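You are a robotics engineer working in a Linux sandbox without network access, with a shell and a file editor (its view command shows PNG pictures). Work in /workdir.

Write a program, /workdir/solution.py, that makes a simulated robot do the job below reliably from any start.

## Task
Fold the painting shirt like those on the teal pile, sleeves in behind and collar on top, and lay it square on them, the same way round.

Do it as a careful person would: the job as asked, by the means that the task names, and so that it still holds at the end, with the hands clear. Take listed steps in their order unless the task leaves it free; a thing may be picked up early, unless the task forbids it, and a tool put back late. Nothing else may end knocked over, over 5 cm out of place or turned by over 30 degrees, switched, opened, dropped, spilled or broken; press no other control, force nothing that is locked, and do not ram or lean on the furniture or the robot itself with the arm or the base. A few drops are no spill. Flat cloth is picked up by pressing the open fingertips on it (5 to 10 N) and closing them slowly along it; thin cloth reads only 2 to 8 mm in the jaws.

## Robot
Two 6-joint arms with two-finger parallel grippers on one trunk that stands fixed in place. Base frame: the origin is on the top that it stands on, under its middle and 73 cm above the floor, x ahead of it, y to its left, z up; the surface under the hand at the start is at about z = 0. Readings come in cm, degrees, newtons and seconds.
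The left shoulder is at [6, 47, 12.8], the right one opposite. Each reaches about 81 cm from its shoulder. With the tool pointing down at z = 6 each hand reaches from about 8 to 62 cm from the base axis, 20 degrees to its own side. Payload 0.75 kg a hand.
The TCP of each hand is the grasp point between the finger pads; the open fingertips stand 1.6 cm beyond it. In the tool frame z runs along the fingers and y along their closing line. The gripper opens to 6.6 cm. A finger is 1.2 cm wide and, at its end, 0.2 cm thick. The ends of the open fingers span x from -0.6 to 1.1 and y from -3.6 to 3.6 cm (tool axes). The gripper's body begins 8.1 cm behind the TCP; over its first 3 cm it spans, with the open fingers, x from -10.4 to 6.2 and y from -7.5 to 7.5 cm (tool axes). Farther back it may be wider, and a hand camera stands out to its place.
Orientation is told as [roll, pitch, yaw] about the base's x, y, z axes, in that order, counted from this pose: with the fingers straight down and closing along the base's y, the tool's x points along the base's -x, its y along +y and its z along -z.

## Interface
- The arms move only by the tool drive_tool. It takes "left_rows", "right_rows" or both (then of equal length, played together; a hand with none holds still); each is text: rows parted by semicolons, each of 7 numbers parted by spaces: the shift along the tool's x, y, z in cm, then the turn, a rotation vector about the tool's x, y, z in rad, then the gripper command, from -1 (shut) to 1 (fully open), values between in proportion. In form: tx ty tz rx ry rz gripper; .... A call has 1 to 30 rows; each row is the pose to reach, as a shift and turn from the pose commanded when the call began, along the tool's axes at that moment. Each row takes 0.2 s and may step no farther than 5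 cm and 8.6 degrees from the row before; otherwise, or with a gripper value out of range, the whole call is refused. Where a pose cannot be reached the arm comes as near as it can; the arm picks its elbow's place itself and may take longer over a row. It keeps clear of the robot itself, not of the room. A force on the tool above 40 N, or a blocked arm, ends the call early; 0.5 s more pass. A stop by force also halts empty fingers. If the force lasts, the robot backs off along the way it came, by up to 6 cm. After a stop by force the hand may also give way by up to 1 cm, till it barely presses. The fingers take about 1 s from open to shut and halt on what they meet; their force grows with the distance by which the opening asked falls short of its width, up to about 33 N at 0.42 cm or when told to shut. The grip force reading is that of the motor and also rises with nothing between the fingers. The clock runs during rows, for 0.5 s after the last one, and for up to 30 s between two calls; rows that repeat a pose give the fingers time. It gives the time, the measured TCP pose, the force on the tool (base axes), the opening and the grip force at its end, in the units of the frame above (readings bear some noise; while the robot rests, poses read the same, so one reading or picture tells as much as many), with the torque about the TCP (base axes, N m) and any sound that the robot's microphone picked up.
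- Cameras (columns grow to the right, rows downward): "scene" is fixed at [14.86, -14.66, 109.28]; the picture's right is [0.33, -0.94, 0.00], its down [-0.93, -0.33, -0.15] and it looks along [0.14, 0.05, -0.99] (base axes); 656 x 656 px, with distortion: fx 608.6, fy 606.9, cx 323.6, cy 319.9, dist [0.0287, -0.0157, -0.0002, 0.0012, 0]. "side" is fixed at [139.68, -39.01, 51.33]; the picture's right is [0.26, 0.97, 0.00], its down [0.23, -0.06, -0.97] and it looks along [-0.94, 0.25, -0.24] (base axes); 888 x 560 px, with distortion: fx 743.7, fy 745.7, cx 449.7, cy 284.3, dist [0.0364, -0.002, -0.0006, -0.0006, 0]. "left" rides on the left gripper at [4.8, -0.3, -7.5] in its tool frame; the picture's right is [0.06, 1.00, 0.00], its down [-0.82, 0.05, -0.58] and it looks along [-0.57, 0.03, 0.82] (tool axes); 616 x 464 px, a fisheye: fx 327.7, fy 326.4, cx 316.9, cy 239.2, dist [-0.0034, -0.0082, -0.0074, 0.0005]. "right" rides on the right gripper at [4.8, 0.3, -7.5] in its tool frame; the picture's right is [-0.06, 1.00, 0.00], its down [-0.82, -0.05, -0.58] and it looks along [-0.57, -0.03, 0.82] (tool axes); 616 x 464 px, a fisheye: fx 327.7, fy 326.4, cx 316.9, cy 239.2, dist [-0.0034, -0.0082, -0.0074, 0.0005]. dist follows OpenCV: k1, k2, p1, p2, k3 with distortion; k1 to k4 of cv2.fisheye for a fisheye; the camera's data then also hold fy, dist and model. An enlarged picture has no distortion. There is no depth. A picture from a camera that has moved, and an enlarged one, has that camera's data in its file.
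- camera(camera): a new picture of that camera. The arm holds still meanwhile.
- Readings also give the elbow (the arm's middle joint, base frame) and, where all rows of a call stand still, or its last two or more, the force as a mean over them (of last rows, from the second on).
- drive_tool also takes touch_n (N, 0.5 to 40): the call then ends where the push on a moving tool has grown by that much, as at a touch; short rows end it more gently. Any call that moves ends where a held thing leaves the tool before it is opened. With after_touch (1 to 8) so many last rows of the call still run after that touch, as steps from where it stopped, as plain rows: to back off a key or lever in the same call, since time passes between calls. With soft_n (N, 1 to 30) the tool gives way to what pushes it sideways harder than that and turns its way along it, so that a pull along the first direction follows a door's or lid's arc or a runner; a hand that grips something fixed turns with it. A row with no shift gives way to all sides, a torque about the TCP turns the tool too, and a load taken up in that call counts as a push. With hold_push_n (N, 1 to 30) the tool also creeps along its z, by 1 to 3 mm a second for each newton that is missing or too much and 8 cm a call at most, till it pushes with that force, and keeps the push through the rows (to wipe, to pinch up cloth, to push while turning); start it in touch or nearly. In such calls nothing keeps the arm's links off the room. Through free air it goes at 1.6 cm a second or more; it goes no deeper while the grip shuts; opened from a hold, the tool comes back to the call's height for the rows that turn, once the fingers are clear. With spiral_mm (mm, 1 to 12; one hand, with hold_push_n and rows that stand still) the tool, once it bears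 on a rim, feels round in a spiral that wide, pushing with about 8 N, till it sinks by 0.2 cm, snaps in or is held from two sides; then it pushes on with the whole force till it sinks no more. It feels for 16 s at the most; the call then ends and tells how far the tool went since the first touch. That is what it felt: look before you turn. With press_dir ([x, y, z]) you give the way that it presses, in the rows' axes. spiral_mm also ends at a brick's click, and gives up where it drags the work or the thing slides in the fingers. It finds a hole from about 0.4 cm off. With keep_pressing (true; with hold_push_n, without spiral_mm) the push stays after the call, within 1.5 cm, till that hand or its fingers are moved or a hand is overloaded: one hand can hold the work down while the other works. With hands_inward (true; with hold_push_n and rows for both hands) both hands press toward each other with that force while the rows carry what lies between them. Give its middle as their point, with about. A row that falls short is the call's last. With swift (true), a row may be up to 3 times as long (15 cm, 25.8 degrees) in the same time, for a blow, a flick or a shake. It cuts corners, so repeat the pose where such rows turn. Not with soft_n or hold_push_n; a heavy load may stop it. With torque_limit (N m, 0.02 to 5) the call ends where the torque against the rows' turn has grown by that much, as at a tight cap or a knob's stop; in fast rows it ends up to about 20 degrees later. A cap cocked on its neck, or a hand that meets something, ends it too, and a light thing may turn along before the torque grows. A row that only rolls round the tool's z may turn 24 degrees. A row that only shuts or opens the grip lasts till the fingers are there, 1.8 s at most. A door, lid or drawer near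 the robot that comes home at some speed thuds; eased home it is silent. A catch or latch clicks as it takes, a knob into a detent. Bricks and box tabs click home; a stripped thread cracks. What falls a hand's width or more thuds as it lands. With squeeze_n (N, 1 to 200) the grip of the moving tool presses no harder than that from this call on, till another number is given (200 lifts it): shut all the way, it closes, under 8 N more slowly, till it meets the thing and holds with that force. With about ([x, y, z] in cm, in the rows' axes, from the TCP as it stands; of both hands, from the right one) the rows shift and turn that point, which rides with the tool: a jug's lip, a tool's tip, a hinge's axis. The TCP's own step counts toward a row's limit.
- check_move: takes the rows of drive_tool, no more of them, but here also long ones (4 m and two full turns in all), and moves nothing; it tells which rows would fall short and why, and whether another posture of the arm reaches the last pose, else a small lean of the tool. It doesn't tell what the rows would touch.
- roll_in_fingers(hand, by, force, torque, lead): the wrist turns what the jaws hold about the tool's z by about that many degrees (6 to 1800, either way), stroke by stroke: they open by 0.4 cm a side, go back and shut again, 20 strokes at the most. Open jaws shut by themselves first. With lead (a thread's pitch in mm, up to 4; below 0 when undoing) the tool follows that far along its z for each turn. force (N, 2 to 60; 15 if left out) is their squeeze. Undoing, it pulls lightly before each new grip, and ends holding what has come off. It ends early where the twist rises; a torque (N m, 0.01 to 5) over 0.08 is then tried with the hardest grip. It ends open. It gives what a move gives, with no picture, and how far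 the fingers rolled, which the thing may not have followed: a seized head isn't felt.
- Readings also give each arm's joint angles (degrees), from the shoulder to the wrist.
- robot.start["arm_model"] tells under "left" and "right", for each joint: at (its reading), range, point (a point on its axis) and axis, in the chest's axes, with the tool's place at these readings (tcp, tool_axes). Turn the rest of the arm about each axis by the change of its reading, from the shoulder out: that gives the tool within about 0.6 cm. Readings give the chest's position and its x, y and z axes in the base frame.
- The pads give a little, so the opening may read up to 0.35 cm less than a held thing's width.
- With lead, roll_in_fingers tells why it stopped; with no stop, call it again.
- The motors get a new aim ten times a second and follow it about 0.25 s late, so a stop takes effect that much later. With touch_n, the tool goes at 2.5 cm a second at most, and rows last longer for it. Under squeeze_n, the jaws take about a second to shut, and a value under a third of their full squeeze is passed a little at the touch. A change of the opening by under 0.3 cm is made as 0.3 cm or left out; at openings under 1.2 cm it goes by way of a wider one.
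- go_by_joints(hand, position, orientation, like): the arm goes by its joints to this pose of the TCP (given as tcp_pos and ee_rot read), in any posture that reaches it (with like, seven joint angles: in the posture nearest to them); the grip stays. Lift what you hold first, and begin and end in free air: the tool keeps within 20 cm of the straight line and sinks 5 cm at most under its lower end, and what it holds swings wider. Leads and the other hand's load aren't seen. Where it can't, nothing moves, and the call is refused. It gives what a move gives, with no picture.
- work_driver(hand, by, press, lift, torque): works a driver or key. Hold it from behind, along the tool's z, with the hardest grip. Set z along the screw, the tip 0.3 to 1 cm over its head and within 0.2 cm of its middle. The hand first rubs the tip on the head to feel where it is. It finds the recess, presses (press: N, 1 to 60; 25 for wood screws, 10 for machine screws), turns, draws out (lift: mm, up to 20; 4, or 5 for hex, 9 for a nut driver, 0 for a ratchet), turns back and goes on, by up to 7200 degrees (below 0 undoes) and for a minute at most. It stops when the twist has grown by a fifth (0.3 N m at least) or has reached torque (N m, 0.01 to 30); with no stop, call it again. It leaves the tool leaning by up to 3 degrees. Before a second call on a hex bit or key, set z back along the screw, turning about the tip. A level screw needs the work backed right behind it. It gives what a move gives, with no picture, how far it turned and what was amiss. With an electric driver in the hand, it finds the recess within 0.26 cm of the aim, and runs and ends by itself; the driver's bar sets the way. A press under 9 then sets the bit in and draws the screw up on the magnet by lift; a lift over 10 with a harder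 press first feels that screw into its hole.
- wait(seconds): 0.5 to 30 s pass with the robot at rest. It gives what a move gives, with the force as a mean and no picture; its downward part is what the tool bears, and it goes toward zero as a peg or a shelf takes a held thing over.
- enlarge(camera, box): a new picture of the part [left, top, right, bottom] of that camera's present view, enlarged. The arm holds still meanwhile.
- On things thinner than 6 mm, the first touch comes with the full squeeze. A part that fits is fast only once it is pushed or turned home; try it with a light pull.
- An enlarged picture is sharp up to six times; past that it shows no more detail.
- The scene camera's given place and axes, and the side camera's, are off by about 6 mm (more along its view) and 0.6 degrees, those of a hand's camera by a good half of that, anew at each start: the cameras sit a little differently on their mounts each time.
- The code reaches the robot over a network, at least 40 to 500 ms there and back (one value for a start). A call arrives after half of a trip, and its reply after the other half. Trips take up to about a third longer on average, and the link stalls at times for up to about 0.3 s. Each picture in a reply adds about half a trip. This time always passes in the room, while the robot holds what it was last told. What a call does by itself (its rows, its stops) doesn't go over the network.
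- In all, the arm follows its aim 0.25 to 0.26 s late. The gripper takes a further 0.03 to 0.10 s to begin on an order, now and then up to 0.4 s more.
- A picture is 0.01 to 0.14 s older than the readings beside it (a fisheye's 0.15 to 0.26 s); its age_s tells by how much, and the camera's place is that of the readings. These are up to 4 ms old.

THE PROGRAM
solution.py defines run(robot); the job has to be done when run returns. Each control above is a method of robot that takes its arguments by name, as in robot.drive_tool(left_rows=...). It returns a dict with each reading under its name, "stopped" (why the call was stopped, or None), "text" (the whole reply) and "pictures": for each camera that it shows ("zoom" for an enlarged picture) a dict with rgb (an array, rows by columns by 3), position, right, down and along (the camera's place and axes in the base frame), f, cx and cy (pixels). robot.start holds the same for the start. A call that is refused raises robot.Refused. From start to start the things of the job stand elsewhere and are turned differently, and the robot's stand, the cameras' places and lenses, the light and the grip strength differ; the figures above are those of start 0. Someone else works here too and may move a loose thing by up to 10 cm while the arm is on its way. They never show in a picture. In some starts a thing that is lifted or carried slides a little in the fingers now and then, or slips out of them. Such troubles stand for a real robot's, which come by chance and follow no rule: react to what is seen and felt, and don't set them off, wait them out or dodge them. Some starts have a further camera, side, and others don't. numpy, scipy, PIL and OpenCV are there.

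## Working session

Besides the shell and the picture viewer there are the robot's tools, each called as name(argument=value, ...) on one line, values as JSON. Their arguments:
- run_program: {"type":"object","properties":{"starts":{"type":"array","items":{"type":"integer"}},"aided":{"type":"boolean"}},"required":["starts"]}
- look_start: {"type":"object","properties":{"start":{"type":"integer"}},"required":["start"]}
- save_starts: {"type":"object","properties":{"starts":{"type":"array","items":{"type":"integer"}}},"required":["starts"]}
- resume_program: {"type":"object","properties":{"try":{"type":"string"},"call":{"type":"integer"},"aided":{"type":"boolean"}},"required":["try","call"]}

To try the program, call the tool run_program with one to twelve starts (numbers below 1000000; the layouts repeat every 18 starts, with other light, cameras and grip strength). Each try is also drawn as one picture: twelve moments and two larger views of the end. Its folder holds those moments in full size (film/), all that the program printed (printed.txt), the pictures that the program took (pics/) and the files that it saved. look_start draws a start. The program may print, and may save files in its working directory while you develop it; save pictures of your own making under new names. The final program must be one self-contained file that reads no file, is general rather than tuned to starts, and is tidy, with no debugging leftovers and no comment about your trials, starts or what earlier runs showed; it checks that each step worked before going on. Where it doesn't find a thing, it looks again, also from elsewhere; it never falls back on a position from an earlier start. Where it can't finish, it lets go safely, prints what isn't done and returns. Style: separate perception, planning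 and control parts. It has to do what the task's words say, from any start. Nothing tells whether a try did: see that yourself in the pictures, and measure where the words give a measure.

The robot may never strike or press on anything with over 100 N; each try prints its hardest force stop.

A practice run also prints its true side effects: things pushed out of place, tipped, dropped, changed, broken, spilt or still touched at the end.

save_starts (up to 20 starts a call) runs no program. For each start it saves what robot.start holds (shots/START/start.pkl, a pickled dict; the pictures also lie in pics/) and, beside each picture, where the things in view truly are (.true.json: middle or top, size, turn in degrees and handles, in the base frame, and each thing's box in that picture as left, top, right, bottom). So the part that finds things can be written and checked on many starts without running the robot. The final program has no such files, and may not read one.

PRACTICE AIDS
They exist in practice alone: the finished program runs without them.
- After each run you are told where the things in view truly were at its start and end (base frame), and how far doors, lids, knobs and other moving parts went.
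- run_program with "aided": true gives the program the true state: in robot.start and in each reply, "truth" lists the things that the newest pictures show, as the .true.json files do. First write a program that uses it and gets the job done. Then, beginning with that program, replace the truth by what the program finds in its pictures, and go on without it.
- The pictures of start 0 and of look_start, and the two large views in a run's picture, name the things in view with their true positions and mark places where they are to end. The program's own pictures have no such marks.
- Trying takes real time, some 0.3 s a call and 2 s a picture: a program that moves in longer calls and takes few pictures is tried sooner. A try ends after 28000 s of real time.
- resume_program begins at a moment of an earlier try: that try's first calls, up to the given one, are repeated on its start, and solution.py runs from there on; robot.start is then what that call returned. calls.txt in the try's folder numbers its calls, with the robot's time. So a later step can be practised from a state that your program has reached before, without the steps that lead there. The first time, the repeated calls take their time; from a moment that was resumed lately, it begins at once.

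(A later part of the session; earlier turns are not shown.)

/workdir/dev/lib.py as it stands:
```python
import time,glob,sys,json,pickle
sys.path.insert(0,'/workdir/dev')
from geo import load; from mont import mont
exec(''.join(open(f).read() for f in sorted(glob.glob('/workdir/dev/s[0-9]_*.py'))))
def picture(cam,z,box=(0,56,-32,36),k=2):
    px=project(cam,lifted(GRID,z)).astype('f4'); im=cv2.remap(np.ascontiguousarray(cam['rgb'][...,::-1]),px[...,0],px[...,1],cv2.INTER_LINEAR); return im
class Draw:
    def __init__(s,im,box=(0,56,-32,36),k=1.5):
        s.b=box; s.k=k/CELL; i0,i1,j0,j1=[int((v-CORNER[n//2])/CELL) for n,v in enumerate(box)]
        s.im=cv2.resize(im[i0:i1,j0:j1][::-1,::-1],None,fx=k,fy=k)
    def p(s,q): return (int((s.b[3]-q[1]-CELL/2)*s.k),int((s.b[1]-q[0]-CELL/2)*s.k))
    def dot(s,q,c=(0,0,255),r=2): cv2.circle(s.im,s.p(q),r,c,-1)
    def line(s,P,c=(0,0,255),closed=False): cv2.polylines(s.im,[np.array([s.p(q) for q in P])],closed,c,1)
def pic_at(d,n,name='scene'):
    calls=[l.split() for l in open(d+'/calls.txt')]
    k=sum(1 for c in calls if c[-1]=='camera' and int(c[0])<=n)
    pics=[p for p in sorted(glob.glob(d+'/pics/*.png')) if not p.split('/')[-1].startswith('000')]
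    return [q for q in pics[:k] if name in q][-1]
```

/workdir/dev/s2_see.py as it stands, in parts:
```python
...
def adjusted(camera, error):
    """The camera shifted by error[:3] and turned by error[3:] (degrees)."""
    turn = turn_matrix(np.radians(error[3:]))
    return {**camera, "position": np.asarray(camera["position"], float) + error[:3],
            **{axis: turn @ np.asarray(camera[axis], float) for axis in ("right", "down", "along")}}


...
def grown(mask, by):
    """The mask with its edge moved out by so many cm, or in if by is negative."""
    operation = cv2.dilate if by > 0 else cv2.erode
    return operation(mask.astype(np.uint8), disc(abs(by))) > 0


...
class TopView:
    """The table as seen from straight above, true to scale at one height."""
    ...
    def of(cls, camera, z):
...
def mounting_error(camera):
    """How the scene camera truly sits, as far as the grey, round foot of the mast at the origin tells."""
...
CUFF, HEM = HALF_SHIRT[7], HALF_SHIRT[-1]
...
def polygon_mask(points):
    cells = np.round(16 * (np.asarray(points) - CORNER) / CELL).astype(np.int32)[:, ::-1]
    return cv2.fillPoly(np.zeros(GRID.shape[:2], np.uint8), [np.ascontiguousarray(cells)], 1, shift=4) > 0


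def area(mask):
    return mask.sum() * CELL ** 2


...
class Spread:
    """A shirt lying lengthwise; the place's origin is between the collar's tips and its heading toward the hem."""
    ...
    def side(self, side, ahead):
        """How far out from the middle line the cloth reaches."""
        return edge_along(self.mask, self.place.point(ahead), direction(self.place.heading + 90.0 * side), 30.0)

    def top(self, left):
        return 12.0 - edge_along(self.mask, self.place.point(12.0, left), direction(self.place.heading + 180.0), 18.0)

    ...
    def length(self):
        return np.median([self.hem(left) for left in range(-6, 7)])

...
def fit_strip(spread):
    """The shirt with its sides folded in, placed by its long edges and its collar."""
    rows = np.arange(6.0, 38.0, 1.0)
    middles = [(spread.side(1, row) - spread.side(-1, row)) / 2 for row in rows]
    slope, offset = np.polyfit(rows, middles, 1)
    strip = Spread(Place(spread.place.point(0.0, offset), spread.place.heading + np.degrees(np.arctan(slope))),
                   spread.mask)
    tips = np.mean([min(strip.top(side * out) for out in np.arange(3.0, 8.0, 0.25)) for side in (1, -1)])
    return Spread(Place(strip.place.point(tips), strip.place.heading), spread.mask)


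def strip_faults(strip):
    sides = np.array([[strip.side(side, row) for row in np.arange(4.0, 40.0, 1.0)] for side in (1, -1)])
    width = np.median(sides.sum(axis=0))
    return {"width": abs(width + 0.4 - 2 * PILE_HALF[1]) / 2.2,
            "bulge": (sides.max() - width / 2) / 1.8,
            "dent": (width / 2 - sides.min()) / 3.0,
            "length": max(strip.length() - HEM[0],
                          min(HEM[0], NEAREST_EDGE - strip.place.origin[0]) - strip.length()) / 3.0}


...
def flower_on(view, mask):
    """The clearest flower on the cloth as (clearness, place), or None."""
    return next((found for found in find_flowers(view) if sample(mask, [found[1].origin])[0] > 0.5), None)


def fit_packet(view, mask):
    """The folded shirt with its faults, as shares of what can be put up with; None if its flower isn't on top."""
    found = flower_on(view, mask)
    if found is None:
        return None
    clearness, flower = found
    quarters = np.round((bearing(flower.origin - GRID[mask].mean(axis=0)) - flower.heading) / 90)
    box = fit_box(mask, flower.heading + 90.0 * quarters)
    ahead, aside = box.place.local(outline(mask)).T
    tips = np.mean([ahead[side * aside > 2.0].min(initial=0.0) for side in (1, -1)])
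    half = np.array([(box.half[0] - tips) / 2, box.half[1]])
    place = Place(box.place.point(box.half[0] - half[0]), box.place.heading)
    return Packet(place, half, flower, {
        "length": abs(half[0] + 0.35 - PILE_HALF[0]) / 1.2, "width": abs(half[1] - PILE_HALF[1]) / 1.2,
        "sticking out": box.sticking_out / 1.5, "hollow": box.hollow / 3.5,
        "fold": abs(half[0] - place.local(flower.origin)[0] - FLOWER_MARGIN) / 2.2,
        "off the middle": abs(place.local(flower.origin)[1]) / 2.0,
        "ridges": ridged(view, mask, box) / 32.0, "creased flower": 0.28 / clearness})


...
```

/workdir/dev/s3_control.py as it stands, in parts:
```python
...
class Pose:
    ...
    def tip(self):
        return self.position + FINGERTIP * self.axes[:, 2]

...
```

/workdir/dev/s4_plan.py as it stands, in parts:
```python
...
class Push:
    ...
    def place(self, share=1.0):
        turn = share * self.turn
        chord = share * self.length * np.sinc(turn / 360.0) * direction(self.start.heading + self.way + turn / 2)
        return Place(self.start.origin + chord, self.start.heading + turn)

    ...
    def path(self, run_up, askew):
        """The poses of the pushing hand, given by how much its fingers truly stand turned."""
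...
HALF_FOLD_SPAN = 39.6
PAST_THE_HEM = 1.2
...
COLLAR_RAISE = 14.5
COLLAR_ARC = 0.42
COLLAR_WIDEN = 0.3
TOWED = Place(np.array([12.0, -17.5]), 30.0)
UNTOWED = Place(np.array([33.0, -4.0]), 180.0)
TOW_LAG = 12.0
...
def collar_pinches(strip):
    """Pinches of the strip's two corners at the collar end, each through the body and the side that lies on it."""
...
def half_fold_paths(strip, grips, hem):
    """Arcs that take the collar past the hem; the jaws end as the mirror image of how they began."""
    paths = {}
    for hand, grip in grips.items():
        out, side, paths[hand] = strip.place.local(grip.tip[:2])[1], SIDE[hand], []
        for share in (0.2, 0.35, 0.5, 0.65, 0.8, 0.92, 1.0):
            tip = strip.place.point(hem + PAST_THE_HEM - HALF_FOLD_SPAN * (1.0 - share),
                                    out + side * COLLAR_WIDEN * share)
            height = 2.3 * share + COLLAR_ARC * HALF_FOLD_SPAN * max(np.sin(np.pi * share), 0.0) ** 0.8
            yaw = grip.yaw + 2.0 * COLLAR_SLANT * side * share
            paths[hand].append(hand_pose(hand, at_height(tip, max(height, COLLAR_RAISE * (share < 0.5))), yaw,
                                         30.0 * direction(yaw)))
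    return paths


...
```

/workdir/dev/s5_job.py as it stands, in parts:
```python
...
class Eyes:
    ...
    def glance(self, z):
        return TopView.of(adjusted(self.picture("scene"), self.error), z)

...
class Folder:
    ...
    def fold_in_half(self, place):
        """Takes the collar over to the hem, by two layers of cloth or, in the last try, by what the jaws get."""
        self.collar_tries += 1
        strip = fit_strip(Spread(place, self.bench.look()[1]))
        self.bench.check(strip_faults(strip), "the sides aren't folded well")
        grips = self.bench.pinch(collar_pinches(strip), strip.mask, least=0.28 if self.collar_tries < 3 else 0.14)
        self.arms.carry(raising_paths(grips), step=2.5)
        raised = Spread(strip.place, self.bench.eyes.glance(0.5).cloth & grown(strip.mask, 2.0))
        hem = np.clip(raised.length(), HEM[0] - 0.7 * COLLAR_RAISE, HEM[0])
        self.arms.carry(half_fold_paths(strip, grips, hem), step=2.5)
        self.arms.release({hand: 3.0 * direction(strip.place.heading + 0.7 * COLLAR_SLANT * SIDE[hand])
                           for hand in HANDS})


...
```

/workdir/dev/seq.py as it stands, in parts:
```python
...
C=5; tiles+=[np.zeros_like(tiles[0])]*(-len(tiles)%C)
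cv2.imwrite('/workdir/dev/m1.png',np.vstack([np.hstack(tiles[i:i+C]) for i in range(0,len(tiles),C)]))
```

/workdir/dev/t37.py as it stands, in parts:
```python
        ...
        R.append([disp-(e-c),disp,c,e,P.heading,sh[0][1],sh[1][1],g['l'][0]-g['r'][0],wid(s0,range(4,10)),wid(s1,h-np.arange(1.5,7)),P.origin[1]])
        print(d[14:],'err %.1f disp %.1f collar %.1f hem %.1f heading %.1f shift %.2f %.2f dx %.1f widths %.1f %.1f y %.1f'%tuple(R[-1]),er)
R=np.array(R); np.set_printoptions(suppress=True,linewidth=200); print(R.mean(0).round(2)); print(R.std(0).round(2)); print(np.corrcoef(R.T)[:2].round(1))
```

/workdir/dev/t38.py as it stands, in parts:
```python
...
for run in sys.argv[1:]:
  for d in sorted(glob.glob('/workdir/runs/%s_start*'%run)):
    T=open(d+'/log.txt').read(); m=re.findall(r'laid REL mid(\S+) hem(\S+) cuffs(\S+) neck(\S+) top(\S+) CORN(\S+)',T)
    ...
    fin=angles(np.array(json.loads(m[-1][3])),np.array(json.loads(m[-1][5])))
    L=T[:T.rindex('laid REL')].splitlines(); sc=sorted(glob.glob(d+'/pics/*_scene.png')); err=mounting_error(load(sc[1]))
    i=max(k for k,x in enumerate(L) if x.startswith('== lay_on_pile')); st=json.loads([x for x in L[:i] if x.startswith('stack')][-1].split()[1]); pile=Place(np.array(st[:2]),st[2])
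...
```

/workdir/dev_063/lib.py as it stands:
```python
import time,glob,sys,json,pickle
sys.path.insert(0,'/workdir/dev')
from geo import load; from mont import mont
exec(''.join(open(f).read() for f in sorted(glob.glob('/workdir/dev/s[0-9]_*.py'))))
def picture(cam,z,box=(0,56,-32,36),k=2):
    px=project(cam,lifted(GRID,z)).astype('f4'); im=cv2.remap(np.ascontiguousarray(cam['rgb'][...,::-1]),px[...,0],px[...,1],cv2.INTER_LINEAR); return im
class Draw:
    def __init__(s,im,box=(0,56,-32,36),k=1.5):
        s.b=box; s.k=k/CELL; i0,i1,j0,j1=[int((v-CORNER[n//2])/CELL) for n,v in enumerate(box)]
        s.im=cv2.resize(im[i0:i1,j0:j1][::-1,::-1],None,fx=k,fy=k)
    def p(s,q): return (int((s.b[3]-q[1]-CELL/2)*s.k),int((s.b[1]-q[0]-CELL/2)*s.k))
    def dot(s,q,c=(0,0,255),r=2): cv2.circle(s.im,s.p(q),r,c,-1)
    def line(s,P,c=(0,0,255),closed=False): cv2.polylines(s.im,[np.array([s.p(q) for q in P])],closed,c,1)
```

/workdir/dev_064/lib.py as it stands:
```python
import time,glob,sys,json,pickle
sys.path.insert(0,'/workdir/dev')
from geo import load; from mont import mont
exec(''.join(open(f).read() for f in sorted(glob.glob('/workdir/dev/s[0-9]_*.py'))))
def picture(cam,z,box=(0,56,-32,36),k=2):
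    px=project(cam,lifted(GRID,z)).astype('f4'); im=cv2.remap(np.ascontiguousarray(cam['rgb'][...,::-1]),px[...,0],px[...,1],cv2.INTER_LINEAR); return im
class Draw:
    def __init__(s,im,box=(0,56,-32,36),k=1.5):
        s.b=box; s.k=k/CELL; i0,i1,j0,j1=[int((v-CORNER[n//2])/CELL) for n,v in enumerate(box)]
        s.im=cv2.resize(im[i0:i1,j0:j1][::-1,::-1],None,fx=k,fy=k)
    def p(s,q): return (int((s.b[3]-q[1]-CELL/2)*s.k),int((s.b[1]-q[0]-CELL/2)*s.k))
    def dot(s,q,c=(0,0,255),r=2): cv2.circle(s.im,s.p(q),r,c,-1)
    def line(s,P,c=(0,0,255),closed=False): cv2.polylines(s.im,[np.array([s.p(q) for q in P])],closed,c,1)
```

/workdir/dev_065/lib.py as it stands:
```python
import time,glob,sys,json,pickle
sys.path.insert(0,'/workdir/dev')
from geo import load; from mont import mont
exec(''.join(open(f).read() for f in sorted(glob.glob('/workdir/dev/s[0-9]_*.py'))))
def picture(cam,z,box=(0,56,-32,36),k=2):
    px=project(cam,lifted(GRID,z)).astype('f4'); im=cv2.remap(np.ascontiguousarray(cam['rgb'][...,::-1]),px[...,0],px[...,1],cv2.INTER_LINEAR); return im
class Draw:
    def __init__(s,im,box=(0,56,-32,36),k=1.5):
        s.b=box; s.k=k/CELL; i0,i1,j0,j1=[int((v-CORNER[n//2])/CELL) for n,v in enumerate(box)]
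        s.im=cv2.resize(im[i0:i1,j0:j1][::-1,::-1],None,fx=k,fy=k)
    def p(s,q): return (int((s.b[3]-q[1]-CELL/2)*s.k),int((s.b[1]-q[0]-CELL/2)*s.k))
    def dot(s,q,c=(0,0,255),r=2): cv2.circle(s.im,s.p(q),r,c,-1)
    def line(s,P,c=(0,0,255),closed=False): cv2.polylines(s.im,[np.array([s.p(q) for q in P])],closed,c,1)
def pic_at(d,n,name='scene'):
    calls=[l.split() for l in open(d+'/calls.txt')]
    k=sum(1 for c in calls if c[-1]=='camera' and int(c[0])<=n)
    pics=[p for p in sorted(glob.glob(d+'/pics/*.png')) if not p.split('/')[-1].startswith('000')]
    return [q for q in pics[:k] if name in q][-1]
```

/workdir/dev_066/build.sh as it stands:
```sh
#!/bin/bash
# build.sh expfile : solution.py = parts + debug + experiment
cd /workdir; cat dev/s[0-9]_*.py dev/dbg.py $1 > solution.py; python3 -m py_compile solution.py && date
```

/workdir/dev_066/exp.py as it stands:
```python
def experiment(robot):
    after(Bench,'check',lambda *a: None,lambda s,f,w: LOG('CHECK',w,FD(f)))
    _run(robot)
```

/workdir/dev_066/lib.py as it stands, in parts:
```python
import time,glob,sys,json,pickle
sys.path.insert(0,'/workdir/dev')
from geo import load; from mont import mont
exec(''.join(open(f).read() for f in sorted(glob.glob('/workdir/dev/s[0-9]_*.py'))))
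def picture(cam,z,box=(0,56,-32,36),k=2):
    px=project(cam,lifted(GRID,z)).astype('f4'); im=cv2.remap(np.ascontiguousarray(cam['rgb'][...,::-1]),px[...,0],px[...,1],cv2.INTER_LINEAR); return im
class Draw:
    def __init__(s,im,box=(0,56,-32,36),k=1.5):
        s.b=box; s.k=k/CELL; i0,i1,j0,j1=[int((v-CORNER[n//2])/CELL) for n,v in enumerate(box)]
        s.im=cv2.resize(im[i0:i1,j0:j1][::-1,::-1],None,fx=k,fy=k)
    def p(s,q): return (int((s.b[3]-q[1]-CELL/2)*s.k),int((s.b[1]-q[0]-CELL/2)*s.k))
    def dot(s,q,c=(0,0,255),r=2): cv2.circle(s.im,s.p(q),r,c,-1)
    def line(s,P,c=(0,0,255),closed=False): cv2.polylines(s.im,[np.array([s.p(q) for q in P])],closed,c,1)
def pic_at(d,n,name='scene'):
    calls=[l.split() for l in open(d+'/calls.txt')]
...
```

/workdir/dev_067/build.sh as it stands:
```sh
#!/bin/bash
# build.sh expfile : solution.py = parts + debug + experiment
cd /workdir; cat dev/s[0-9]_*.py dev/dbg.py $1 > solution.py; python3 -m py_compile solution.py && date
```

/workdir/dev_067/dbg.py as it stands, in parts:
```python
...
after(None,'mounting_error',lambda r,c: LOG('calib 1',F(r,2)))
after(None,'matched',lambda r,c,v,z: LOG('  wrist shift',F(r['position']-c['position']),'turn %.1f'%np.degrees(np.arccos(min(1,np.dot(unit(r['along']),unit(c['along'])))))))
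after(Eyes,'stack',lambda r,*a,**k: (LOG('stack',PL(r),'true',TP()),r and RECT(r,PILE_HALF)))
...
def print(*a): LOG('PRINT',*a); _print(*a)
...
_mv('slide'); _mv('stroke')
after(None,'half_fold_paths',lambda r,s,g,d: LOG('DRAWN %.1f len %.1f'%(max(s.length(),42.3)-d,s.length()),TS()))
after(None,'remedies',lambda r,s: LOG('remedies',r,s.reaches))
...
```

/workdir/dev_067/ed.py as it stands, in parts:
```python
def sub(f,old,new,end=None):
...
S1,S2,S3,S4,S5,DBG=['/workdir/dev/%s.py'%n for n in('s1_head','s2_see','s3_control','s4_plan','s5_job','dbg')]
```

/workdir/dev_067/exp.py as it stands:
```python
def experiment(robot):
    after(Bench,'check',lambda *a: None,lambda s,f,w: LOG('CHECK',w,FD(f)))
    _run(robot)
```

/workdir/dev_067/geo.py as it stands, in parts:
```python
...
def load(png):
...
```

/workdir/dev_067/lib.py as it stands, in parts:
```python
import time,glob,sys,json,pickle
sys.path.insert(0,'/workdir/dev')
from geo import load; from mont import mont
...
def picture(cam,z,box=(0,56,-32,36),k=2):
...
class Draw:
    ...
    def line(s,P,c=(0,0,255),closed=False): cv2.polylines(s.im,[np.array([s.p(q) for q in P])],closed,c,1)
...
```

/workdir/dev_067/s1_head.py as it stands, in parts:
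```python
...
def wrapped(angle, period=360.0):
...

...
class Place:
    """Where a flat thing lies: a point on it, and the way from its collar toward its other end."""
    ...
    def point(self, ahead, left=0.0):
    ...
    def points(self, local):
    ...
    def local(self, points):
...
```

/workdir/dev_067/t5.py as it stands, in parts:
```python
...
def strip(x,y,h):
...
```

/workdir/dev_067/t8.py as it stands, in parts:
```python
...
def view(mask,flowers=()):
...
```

```bash
cd /workdir && cat > dev/t39.py <<'E'
import sys; sys.path.insert(0,'/workdir/dev')
from lib import *
R=[]; tiles=[]
for run in sys.argv[1:]:
  for d in sorted(glob.glob('/workdir/runs/%s_start*'%run)):
    sc=sorted(glob.glob(d+'/pics/*_scene.png')); err=mounting_error(load(sc[1]))
    near=polygon_mask(np.array([(0,-22),(0,22),(52,22),(52,-22)]))
    for i in range(5,len(sc)):
        v=TopView.of(adjusted(load(sc[i]),err),1.5); m=v.cloth&near
        lab,n=ndimage.label(m); m=lab==1+np.argmax(np.bincount(lab.ravel())[1:])
        if 330<area(m)<560 and flower_on(v,m):
            p=fit_packet(v,m)
            v0=TopView.of(adjusted(load(sc[i-2]),err),0.5); m0=v0.cloth&near
            lab,n=ndimage.label(m0); m0=lab==1+np.argmax(np.bincount(lab.ravel())[1:])
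            if not 650<area(m0)<950: continue
            s0=fit_strip(fit_strip(Spread(Place(np.array([6.5,1.5]),2.0),m0)))
            v1=TopView.of(adjusted(load(sc[i-1]),err),0.5); s1=Spread(s0.place,v1.cloth&grown(m0,2.0))
            mid=lambda s,rows: np.mean([(s.side(1,r)-s.side(-1,r))/2 for r in rows])
            h=s1.length(); e=mid(s1,h-np.arange(1.5,7)); c=mid(s0,range(4,10))
            print(d[14:],'e %.1f c %.1f len %.1f'%(e,c,h),'heading %.1f'%s0.place.heading,'packet half',(2*p.half).round(1),'flower',p.place.local(p.flower.origin).round(1),'turn %.1f'%wrapped(p.flower.heading-p.place.heading,90),'out %.2f'%p.faults['sticking out'])
            row=[]
            for k,z in ((i-2,0.5),(i-1,0.5),(i,1.5)):
                D=Draw(picture(adjusted(load(sc[k]),err),z),(0,52,-14,16),1.2); D.line(s0.place.points([(0,0),(43,0)])); row.append(D.im)
            t=np.hstack(row); cv2.putText(t,d.split('start')[1],(3,14),0,0.5,(0,0,255),1); tiles.append(t)
            break
tiles+=[np.zeros_like(tiles[0])]*(-len(tiles)%3)
cv2.imwrite('/workdir/dev/m1.png',np.vstack([np.hstack(tiles[i:i+3]) for i in range(0,len(tiles),3)]))
E
python3 dev/t39.py 067
```

```text
067_start103 e -0.5 c -0.3 len 36.4 heading 1.8 packet half [21.3 19.3] flower [ 4.1 -0.7] turn 0.0 out 0.28
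067_start104 e -0.1 c 0.2 len 40.2 heading 1.6 packet half [21.1 18.4] flower [ 4.7 -0.9] turn -1.0 out 0.54
067_start105 e -1.0 c -0.3 len 39.1 heading 0.4 packet half [21.9 20.1] flower [ 4.8 -0.7] turn -3.0 out 0.53
067_start106 e 0.0 c -0.1 len 37.6 heading 4.0 packet half [21.4 18.2] flower [4.  0.4] turn -1.0 out 0.36
067_start107 e 0.6 c -0.1 len 37.3 heading 5.4 packet half [21.6 18.8] flower [ 4.3 -0.8] turn -3.0 out 0.32
067_start108 e -0.9 c -0.2 len 36.8 heading 1.3 packet half [21.5 20.8] flower [ 3.7 -0.5] turn 3.0 out 0.58
067_start109 e -0.4 c -0.1 len 38.3 heading 1.3 packet half [21.5 19.4] flower [ 3.7 -0.6] turn -4.0 out 0.35
067_start110 e 0.5 c -0.0 len 37.9 heading 1.5 packet half [21.  19.7] flower [3.5 0.1] turn -2.0 out 0.30
067_start111 e 0.1 c -0.3 len 37.8 heading 3.9 packet half [22.  18.4] flower [ 4.3 -0.5] turn 1.0 out 0.44
067_start112 e -0.6 c -0.0 len 38.3 heading 1.8 packet half [21.7 19.7] flower [ 4.  -0.6] turn 2.0 out 0.35
067_start113 e -0.4 c -0.3 len 37.0 heading 1.0 packet half [20.9 20.3] flower [ 3.8 -0.3] turn -0.0 out 0.40
067_start114 e -0.5 c -0.0 len 37.5 heading 0.3 packet half [21.7 19.5] flower [ 3.6 -0.7] turn -5.0 out 0.49
```

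View /workdir/dev/m1.png

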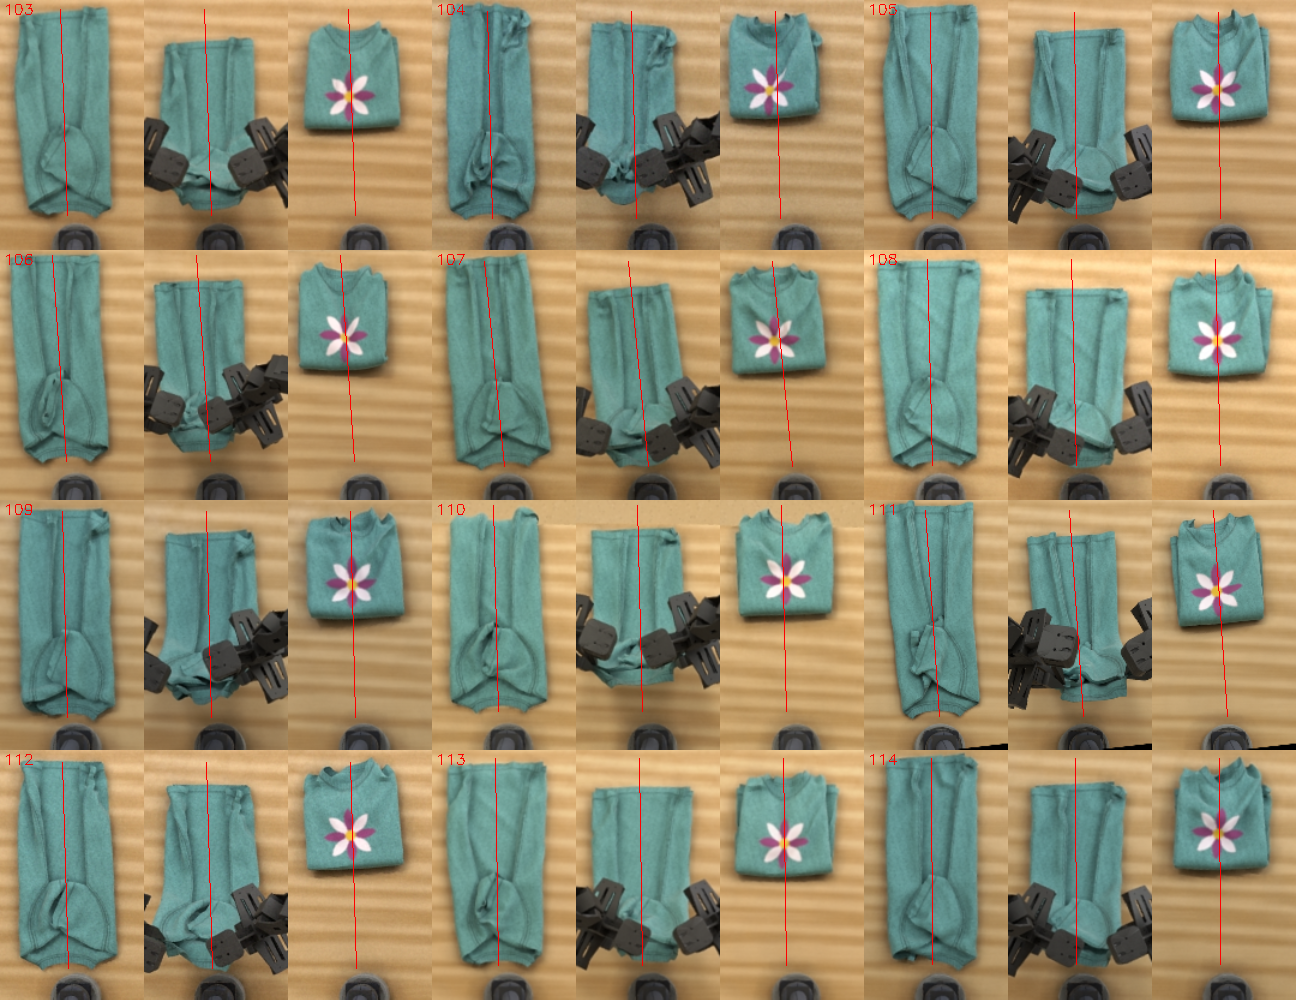

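```bash
cd /workdir && cat dev/ed.py && python3 - <<'E'
import sys; sys.path.insert(0,'/workdir/dev')
from ed import *
sub(S2,'''    def top(self, left):
        return 12.0''','''    def middles(self, rows):
        """How far to the left of the middle line the cloth's own middle is, at these distances from the collar."""
        return np.array([(self.side(1, row) - self.side(-1, row)) / 2 for row in rows])

    def top(self, left):
        return 12.0''')
sub(S2,'''    middles = [(spread.side(1, row) - spread.side(-1, row)) / 2 for row in rows]
    slope, offset = np.polyfit(rows, middles, 1)
''','''    slope, offset = np.polyfit(rows, spread.middles(rows), 1)
''')
sub(S2,'''def strip_faults(strip):''','''def drawn_hem(view, strip, most):
    """The hem's middle in the strip's axes, after it has been drawn toward the collar by that much at most."""
    drawn = Spread(strip.place, view.cloth & grown(strip.mask, 2.0))
    ahead = np.clip(drawn.length(), HEM[0] - most, HEM[0])
    return ahead, np.clip(drawn.middles(ahead - np.arange(1.5, 7.0)).mean(), -1.5, 1.5)


def strip_faults(strip):''')
sub(S4,'''    """Arcs that take the collar past the hem; the jaws end as the mirror image of how they began."""''',
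'''    """Arcs that take the collar past the hem's middle; the jaws end as the mirror image of how they began."""''')
sub(S4,'''            tip = strip.place.point(hem + PAST_THE_HEM - HALF_FOLD_SPAN * (1.0 - share),
                                    out + side * COLLAR_WIDEN * share)''',
'''            tip = strip.place.point(hem[0] + PAST_THE_HEM - HALF_FOLD_SPAN * (1.0 - share),
                                    out + (hem[1] + COLLAR_DRIFT + side * COLLAR_WIDEN) * share)''')
sub(S4,'''COLLAR_WIDEN = 0.3
''','''COLLAR_WIDEN = 0.3
COLLAR_DRIFT = 0.2
''')
sub(S5,'''        raised = Spread(strip.place, self.bench.eyes.glance(0.5).cloth & grown(strip.mask, 2.0))
        hem = np.clip(raised.length(), HEM[0] - 0.7 * COLLAR_RAISE, HEM[0])
''','''        hem = drawn_hem(self.bench.eyes.glance(0.5), strip, 0.7 * COLLAR_RAISE)
''')
sub(DBG,"LOG('DRAWN %.1f len %.1f'%(max(s.length(),42.3)-d,s.length()),TS())","LOG('DRAWN %.1f len %.1f aside %.1f'%(max(s.length(),42.3)-d[0],s.length(),d[1]),TS())")
E
grep -n "half_fold_paths" dev/*.py | grep -v "^dev/s" | head
```

```text
def sub(f,old,new,end=None):
    s=open(f).read()
    if end: old=s[s.index(old):s.index(end,s.index(old))]
    assert s.count(old)==1,(f,old,s.count(old))
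    open(f,'w').write(s.replace(old,new))
def tail(f,start,new):
    s=open(f).read(); open(f,'w').write(s[:s.index(start)]+new)
S1,S2,S3,S4,S5,DBG=['/workdir/dev/%s.py'%n for n in('s1_head','s2_see','s3_control','s4_plan','s5_job','dbg')]
dev/dbg.py:81:after(None,'half_fold_paths',lambda r,s,g,d: LOG('DRAWN %.1f len %.1f aside %.1f'%(max(s.length(),42.3)-d[0],s.length(),d[1]),TS()))
dev/t2.py:10:v=TopView.of(load(Z[-2]),0.5); st=fit_strip(Spread(s.place,v.shirt())); print(st.place,strip_faults(st)); p=collar_pinches(st); half_fold_paths(st,{h:q.pose for h,q in p.items()})
dev/t5.py:17:  s=strip(6,2,1); P=collar_pinches(s); print('half'); show({h:[P[h].pose]+p for h,p in half_fold_paths(s,G(P),5).items()})
```

```bash
cd /workdir && dev/build.sh dev/exp.py && N=150 python3 dev/smoke.py 2>&1 | tail -15; python3 dev/t8.py 2>&1 | tail -15; cat dev/s[0-9]_*.py > solution.py; python3 -m py_compile solution.py; awk 'length>120' solution.py | wc -l; diff solution_067.py solution.py
```

```text
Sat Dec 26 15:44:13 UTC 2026
           ~~~~^^
  File "/workdir/dev/smoke.py", line 12, in _r
    if s.n>int(os.environ.get('N',45)): raise KeyboardInterrupt
                                        ^^^^^^^^^^^^^^^^^^^^^^^
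KeyboardInterrupt

PRINT EXC KeyboardInterrupt()
END #182 real 4
EXC KeyboardInterrupt()
towback None
[15.3 -0.7 10.8] -84.41349359462768
[(0, 53), (27, 66), (14, 43), (0, 18), (0, -11), (0, -47), (0, -90), (0, -133), (4, -163)]
towback None
[15.4 -0.7 10.8] -84.50197229440707
[(0, 67), (30, 74), (19, 51), (1, 27), (0, 0), (0, -33), (0, -74), (0, -119), (2, -158)]
towback None
[15.5 -0.7 10.8] -84.53934572165991
[(0, 39), (24, 60), (9, 37), (0, 12), (0, -16), (0, -52), (0, -94), (0, -135), (3, -163)]
towback None
[15.1 -0.6 10.8] -80.87124642208477
[(0, -5), (0, -28), (4, -77), (8, -132), (0, -138), (3, -163)]
towback None
[15.2 -0.5 10.8] -84.2133456744479
[(5, 122), (10, 109), (29, 109), (17, 130), (1, -163), (5, -163)]
0
459a460,463
>     def middles(self, rows):
>         """How far to the left of the middle line the cloth's own middle is, at these distances from the collar."""
>         return np.array([(self.side(1, row) - self.side(-1, row)) / 2 for row in rows])
> 
563,564c567
<     middles = [(spread.side(1, row) - spread.side(-1, row)) / 2 for row in rows]
<     slope, offset = np.polyfit(rows, middles, 1)
---
>     slope, offset = np.polyfit(rows, spread.middles(rows), 1)
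570a574,580
> def drawn_hem(view, strip, most):
>     """The hem's middle in the strip's axes, after it has been drawn toward the collar by that much at most."""
>     drawn = Spread(strip.place, view.cloth & grown(strip.mask, 2.0))
>     ahead = np.clip(drawn.length(), HEM[0] - most, HEM[0])
>     return ahead, np.clip(drawn.middles(ahead - np.arange(1.5, 7.0)).mean(), -1.5, 1.5)
> 
> 
1339a1350
> COLLAR_DRIFT = 0.2
1608c1619
<     """Arcs that take the collar past the hem; the jaws end as the mirror image of how they began."""
---
>     """Arcs that take the collar past the hem's middle; the jaws end as the mirror image of how they began."""
1613,1614c1624,1625
<             tip = strip.place.point(hem + PAST_THE_HEM - HALF_FOLD_SPAN * (1.0 - share),
<                                     out + side * COLLAR_WIDEN * share)
---
>             tip = strip.place.point(hem[0] + PAST_THE_HEM - HALF_FOLD_SPAN * (1.0 - share),
>                                     out + (hem[1] + COLLAR_DRIFT + side * COLLAR_WIDEN) * share)
2046,2047c2057
<         raised = Spread(strip.place, self.bench.eyes.glance(0.5).cloth & grown(strip.mask, 2.0))
<         hem = np.clip(raised.length(), HEM[0] - 0.7 * COLLAR_RAISE, HEM[0])
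---
>         hem = drawn_hem(self.bench.eyes.glance(0.5), strip, 0.7 * COLLAR_RAISE)
```

```bash
cd /workdir && cat > dev/t40.py <<'E'
import sys; sys.path.insert(0,'/workdir/dev')
from lib import *
d='/workdir/runs/067_start105/pics/'; err=mounting_error(load(d+'004_scene.png'))
v0=TopView.of(adjusted(load(d+'140_scene.png'),err),0.5); m0=v0.cloth&polygon_mask(np.array([(0,-22),(0,22),(52,22),(52,-22)]))
s=fit_strip(Spread(Place(np.array([6.5,1.5]),2.0),m0)); hem=drawn_hem(TopView.of(adjusted(load(d+'155_scene.png'),err),0.5),s,0.7*COLLAR_RAISE); print(s.place,hem)
P=collar_pinches(s)
for h,p in half_fold_paths(s,{h:q.pose for h,q in P.items()},hem).items(): print(h,[q.tip.round(1).tolist() for q in p])
E
python3 dev/t40.py
```

```text
Place(origin=array([6.29250465, 1.71345444]), heading=np.float64(0.374290622421118)) (np.float64(39.1), np.float64(-1.025))
left [[14.9, 8.8, 14.5], [20.8, 8.7, 16.0], [26.7, 8.7, 17.8], [32.7, 8.6, 16.7], [38.6, 8.6, 12.7], [43.4, 8.6, 7.6], [46.5, 8.6, 2.3]]
right [[15.0, -6.2, 14.5], [20.9, -6.3, 16.0], [26.8, -6.4, 17.8], [32.8, -6.5, 16.7], [38.7, -6.7, 12.7], [43.5, -6.8, 7.6], [46.6, -6.8, 2.3]]
```

run_program(starts=[115,116,117,118,119,120,121,122,123,124,125,126])

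```text
start 115: the program ran to its end; ended at 569 s after 360 calls; force stops 0; side effects: none; picture: runs/068_start115/film.png
truly, at the start (base frame, cm): teal painting shirt middle [34.7, 10.2, 3.2], its own corners (two of the hem, then the upper outer ends) [[27.2, 13.0, 0.1], [34.2, 10.8, 0.1], [35.2, -0.8, 0.1], [32.8, 19.5, 0.1]], the middle of its top edge [41.4, 4.7, 0.5], 20% lying open; folded teal shirt middle [32.5, 35.8, 3.1], turned 82.0 degrees; folded teal shirt middle [31.5, 36.2, 1.0], turned 79.0 degrees
truly, at the end (base frame, cm): teal painting shirt middle [33.3, 36.3, 5.5], its own corners (two of the hem, then the upper outer ends) [[23.9, 35.4, 4.8], [25.8, 42.5, 5.2], [32.6, 40.5, 5.6], [33.4, 31.1, 6.2]], the middle of its top edge [21.6, 38.1, 4.8], 28% lying open; folded teal shirt middle [31.9, 35.8, 3.1], turned 83.0 degrees; folded teal shirt middle [30.6, 36.6, 1.0], turned 83.0 degrees
Spreading anew: stopped in row 4 (right hand): the held thing left the tool; the commanded pose is now the measured one

start 116: the program ran to its end; ended at 454 s after 227 calls; force stops 0; side effects: none; picture: runs/068_start116/film.png
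truly, at the start (base frame, cm): teal painting shirt middle [22.6, 19.9, 3.2], its own corners (two of the hem, then the upper outer ends) [[14.7, 19.4, 0.1], [21.9, 20.3, 0.1], [27.7, 10.2, 0.1], [17.0, 27.5, 0.1]], the middle of its top edge [31.0, 17.8, 0.5], 20% lying open; folded teal shirt middle [38.3, 40.7, 3.1], turned 94.0 degrees; folded teal shirt middle [37.1, 40.1, 1.0], turned 91.0 degrees
truly, at the end (base frame, cm): teal painting shirt middle [38.2, 40.4, 5.4], its own corners (two of the hem, then the upper outer ends) [[30.1, 35.8, 4.7], [29.7, 44.6, 5.6], [36.6, 39.5, 5.3], [37.2, 39.6, 5.6]], the middle of its top edge [27.1, 40.8, 4.6], 29% lying open; folded teal shirt middle [37.6, 39.8, 3.1], turned 92.0 degrees; folded teal shirt middle [36.7, 39.1, 1.0], turned 93.0 degrees

start 117: the program ran to its end; ended at 410 s after 241 calls; force stops 0; side effects: none; picture: runs/068_start117/film.png
truly, at the start (base frame, cm): teal painting shirt middle [27.6, 25.2, 3.2], its own corners (two of the hem, then the upper outer ends) [[19.8, 23.6, 0.1], [26.8, 25.4, 0.1], [33.9, 16.1, 0.1], [21.0, 32.0, 0.1]], the middle of its top edge [36.2, 24.1, 0.5], 20% lying open; folded teal shirt middle [38.9, 50.9, 3.1], turned 66.0 degrees; folded teal shirt middle [38.0, 50.5, 1.0], turned 63.0 degrees
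truly, at the end (base frame, cm): teal painting shirt middle [38.4, 50.2, 5.3], its own corners (two of the hem, then the upper outer ends) [[28.6, 49.2, 5.1], [32.0, 59.1, 5.1], [35.8, 56.6, 4.9], [36.9, 52.4, 5.7]], the middle of its top edge [28.2, 54.1, 4.4], 30% lying open; folded teal shirt middle [38.0, 50.2, 3.1], turned 65.0 degrees; folded teal shirt middle [37.0, 49.9, 1.0], turned 66.0 degrees

start 118: the program ran to its end; ended at 453 s after 235 calls; force stops 0; side effects: none; picture: runs/068_start118/film.png
truly, at the start (base frame, cm): teal painting shirt middle [19.6, 10.9, 3.2], its own corners (two of the hem, then the upper outer ends) [[12.2, 13.8, 0.1], [19.1, 11.5, 0.1], [19.9, -0.1, 0.1], [17.8, 20.2, 0.1]], the middle of its top edge [26.2, 5.4, 0.5], 21% lying open; folded teal shirt middle [32.5, 46.0, 3.1], turned 92.0 degrees; folded teal shirt middle [31.5, 45.6, 1.0], turned 89.0 degrees
truly, at the end (base frame, cm): teal painting shirt middle [33.1, 44.9, 5.4], its own corners (two of the hem, then the upper outer ends) [[25.0, 41.4, 4.8], [24.1, 48.0, 5.4], [32.3, 43.7, 5.7], [28.9, 48.5, 5.7]], the middle of its top edge [22.1, 43.9, 4.3], 28% lying open; folded teal shirt middle [32.9, 44.6, 3.1], turned 91.0 degrees; folded teal shirt middle [31.8, 44.4, 1.0], turned 90.0 degrees

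start 119: the program ran to its end; ended at 812 s after 468 calls; force stops 0; side effects: none; picture: runs/068_start119/film.png
truly, at the start (base frame, cm): teal painting shirt middle [23.2, 17.7, 3.2], its own corners (two of the hem, then the upper outer ends) [[15.4, 19.3, 0.1], [22.7, 18.2, 0.1], [25.5, 6.9, 0.1], [19.9, 26.5, 0.1]], the middle of its top edge [30.8, 13.4, 0.5], 20% lying open; folded teal shirt middle [32.1, 39.4, 3.1], turned 110.0 degrees; folded teal shirt middle [31.2, 38.5, 1.0], turned 107.0 degrees
truly, at the end (base frame, cm): teal painting shirt middle [35.8, 41.5, 5.5], its own corners (two of the hem, then the upper outer ends) [[29.6, 38.7, 5.8], [29.2, 48.7, 5.5], [31.5, 39.9, 4.7], [32.9, 36.1, 5.6]], the middle of its top edge [23.9, 41.9, 4.3], 30% lying open; folded teal shirt middle [35.6, 42.0, 3.1], turned 96.0 degrees; folded teal shirt middle [33.6, 40.7, 1.0], turned 95.0 degrees
This attempt has failed: the folded shirt isn't neat (ridges)

start 120: the program ran to its end; ended at 401 s after 240 calls; force stops 0; side effects: none; picture: runs/068_start120/film.png
truly, at the start (base frame, cm): teal painting shirt middle [28.2, 23.0, 3.2], its own corners (two of the hem, then the upper outer ends) [[20.3, 23.6, 0.1], [27.6, 23.4, 0.1], [31.7, 12.5, 0.1], [23.9, 31.4, 0.1]], the middle of its top edge [36.2, 19.6, 0.5], 21% lying open; folded teal shirt middle [33.6, 43.0, 3.1], turned 65.0 degrees; folded teal shirt middle [32.7, 42.5, 1.0], turned 63.0 degrees
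truly, at the end (base frame, cm): teal painting shirt middle [34.3, 41.3, 5.3], its own corners (two of the hem, then the upper outer ends) [[27.2, 36.4, 5.0], [28.6, 49.6, 5.2], [31.1, 41.7, 4.7], [30.2, 34.0, 5.1]], the middle of its top edge [23.6, 45.3, 3.6], 30% lying open; folded teal shirt middle [34.8, 41.5, 3.1], turned 77.0 degrees; folded teal shirt middle [33.0, 41.7, 1.0], turned 77.0 degrees

start 121: the program ran to its end; ended at 383 s after 222 calls; force stops 0; side effects: none; picture: runs/068_start121/film.png
truly, at the start (base frame, cm): teal painting shirt middle [21.2, 13.4, 3.2], its own corners (two of the hem, then the upper outer ends) [[13.4, 11.9, 0.1], [20.5, 13.6, 0.1], [27.3, 4.2, 0.1], [14.8, 20.3, 0.1]], the middle of its top edge [29.8, 12.2, 0.5], 20% lying open; folded teal shirt middle [30.4, 40.1, 3.1], turned 82.0 degrees; folded teal shirt middle [29.4, 40.5, 1.0], turned 79.0 degrees
truly, at the end (base frame, cm): teal painting shirt middle [32.1, 39.8, 5.4], its own corners (two of the hem, then the upper outer ends) [[23.5, 37.8, 5.1], [26.2, 45.3, 5.7], [31.6, 45.0, 5.0], [28.9, 34.8, 5.7]], the middle of its top edge [21.2, 41.4, 4.3], 28% lying open; folded teal shirt middle [31.4, 40.2, 3.1], turned 83.0 degrees; folded teal shirt middle [30.1, 40.7, 1.0], turned 82.0 degrees

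start 122: the program ran to its end; ended at 1527 s after 847 calls; force stops 2, the hardest at 40 N; side effects: none; picture: runs/068_start122/film.png
truly, at the start (base frame, cm): teal painting shirt middle [30.6, 12.6, 3.2], its own corners (two of the hem, then the upper outer ends) [[22.9, 14.4, 0.1], [30.1, 13.1, 0.1], [32.7, 1.8, 0.1], [27.5, 21.5, 0.1]], the middle of its top edge [38.1, 8.1, 0.5], 21% lying open; folded teal shirt middle [34.8, 39.1, 3.1], turned 104.0 degrees; folded teal shirt middle [33.8, 37.8, 1.0], turned 101.0 degrees
truly, at the end (base frame, cm): teal painting shirt middle [36.2, 39.2, 5.5], its own corners (two of the hem, then the upper outer ends) [[27.5, 37.0, 4.7], [25.6, 42.2, 5.4], [34.2, 40.8, 4.6], [37.9, 35.2, 6.2]], the middle of its top edge [25.3, 37.5, 4.6], 27% lying open; folded teal shirt middle [35.6, 39.7, 3.1], turned 103.0 degrees; folded teal shirt middle [34.5, 38.8, 1.0], turned 102.0 degrees; scented lotus leaflet middle [9.3, 84.7, 8.3], turned 90.0 degrees
This attempt has failed: the folded shirt isn't neat (creased flower)
Spreading anew: the left hand can't reach [ 6.3 -8.   0. ]
Spreading anew: the left hand can't reach [ 6.4 -7.7  0. ]
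This attempt has failed: the cloth is out of reach
Spreading anew: the left hand can't reach [ 6.5 -9.3  0. ]
Spreading anew: the left hand can't reach [ 6.5 -9.2  0. ]
This attempt has failed: the folded shirt isn't neat (creased flower)

start 123: the program ran to its end; ended at 422 s after 232 calls; force stops 0; side effects: none; picture: runs/068_start123/film.png
truly, at the start (base frame, cm): teal painting shirt middle [32.7, 15.9, 3.2], its own corners (two of the hem, then the upper outer ends) [[24.8, 16.4, 0.1], [32.1, 16.3, 0.1], [36.4, 5.5, 0.1], [28.2, 24.2, 0.1]], the middle of its top edge [40.8, 12.6, 0.5], 21% lying open; folded teal shirt middle [34.2, 38.3, 3.1], turned 68.0 degrees; folded teal shirt middle [33.3, 37.8, 1.0], turned 65.0 degrees
truly, at the end (base frame, cm): teal painting shirt middle [33.9, 38.2, 5.4], its own corners (two of the hem, then the upper outer ends) [[24.7, 35.7, 5.3], [27.6, 44.5, 5.0], [30.1, 37.9, 5.4], [32.7, 39.7, 5.5]], the middle of its top edge [22.7, 41.7, 4.1], 29% lying open; folded teal shirt middle [33.8, 38.4, 3.1], turned 69.0 degrees; folded teal shirt middle [32.4, 38.6, 1.0], turned 69.0 degrees; scented lotus leaflet middle [9.3, 84.8, 8.3], turned 90.0 degrees

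start 124: the program ran to its end; ended at 469 s after 261 calls; force stops 0; side effects: none; picture: runs/068_start124/film.png
truly, at the start (base frame, cm): teal painting shirt middle [16.4, 21.5, 3.2], its own corners (two of the hem, then the upper outer ends) [[8.6, 20.2, 0.1], [15.7, 21.8, 0.1], [22.3, 12.1, 0.1], [10.2, 28.6, 0.1]], the middle of its top edge [25.0, 20.0, 0.5], 21% lying open; folded teal shirt middle [31.2, 40.7, 3.1], turned 94.0 degrees; folded teal shirt middle [30.0, 40.1, 1.0], turned 91.0 degrees
truly, at the end (base frame, cm): teal painting shirt middle [32.7, 39.1, 5.4], its own corners (two of the hem, then the upper outer ends) [[23.5, 35.4, 4.8], [24.2, 43.2, 4.9], [28.3, 39.1, 4.7], [30.1, 40.6, 6.2]], the middle of its top edge [21.7, 38.8, 4.3], 28% lying open; folded teal shirt middle [32.6, 39.0, 3.1], turned 90.0 degrees; folded teal shirt middle [31.3, 38.8, 1.0], turned 90.0 degrees

start 125: the program ran to its end; ended at 513 s after 290 calls; force stops 0; side effects: none; picture: runs/068_start125/film.png
truly, at the start (base frame, cm): teal painting shirt middle [24.3, 17.4, 3.2], its own corners (two of the hem, then the upper outer ends) [[16.4, 16.9, 0.1], [23.6, 17.8, 0.1], [29.3, 7.6, 0.1], [18.7, 25.1, 0.1]], the middle of its top edge [32.7, 15.3, 0.5], 20% lying open; folded teal shirt middle [35.6, 45.5, 3.1], turned 89.0 degrees; folded teal shirt middle [34.6, 45.3, 1.0], turned 86.0 degrees
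truly, at the end (base frame, cm): teal painting shirt middle [35.2, 45.0, 5.4], its own corners (two of the hem, then the upper outer ends) [[26.8, 40.4, 4.9], [25.6, 47.6, 4.9], [32.1, 44.9, 4.6], [33.1, 44.8, 5.6]], the middle of its top edge [23.6, 44.4, 4.3], 29% lying open; folded teal shirt middle [34.1, 44.9, 3.1], turned 89.0 degrees; folded teal shirt middle [33.4, 44.6, 1.0], turned 87.0 degrees; scented lotus leaflet middle [9.3, 84.8, 8.3], turned 90.0 degrees

start 126: the program ran to its end; ended at 494 s after 262 calls; force stops 0; side effects: none; picture: runs/068_start126/film.png
truly, at the start (base frame, cm): teal painting shirt middle [31.2, 23.9, 3.2], its own corners (two of the hem, then the upper outer ends) [[23.6, 21.7, 0.1], [30.5, 24.1, 0.1], [38.2, 15.3, 0.1], [24.2, 30.2, 0.1]], the middle of its top edge [39.9, 23.5, 0.5], 20% lying open; folded teal shirt middle [34.0, 47.7, 3.1], turned 104.0 degrees; folded teal shirt middle [33.0, 46.5, 1.0], turned 101.0 degrees
truly, at the end (base frame, cm): teal painting shirt middle [33.9, 47.2, 5.5], its own corners (two of the hem, then the upper outer ends) [[27.2, 41.1, 5.4], [26.0, 49.5, 5.0], [26.5, 54.0, 5.4], [35.3, 47.2, 4.7]], the middle of its top edge [22.9, 43.1, 4.1], 29% lying open; folded teal shirt middle [34.1, 46.4, 3.1], turned 104.0 degrees; folded teal shirt middle [33.0, 45.6, 1.0], turned 103.0 degrees
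```

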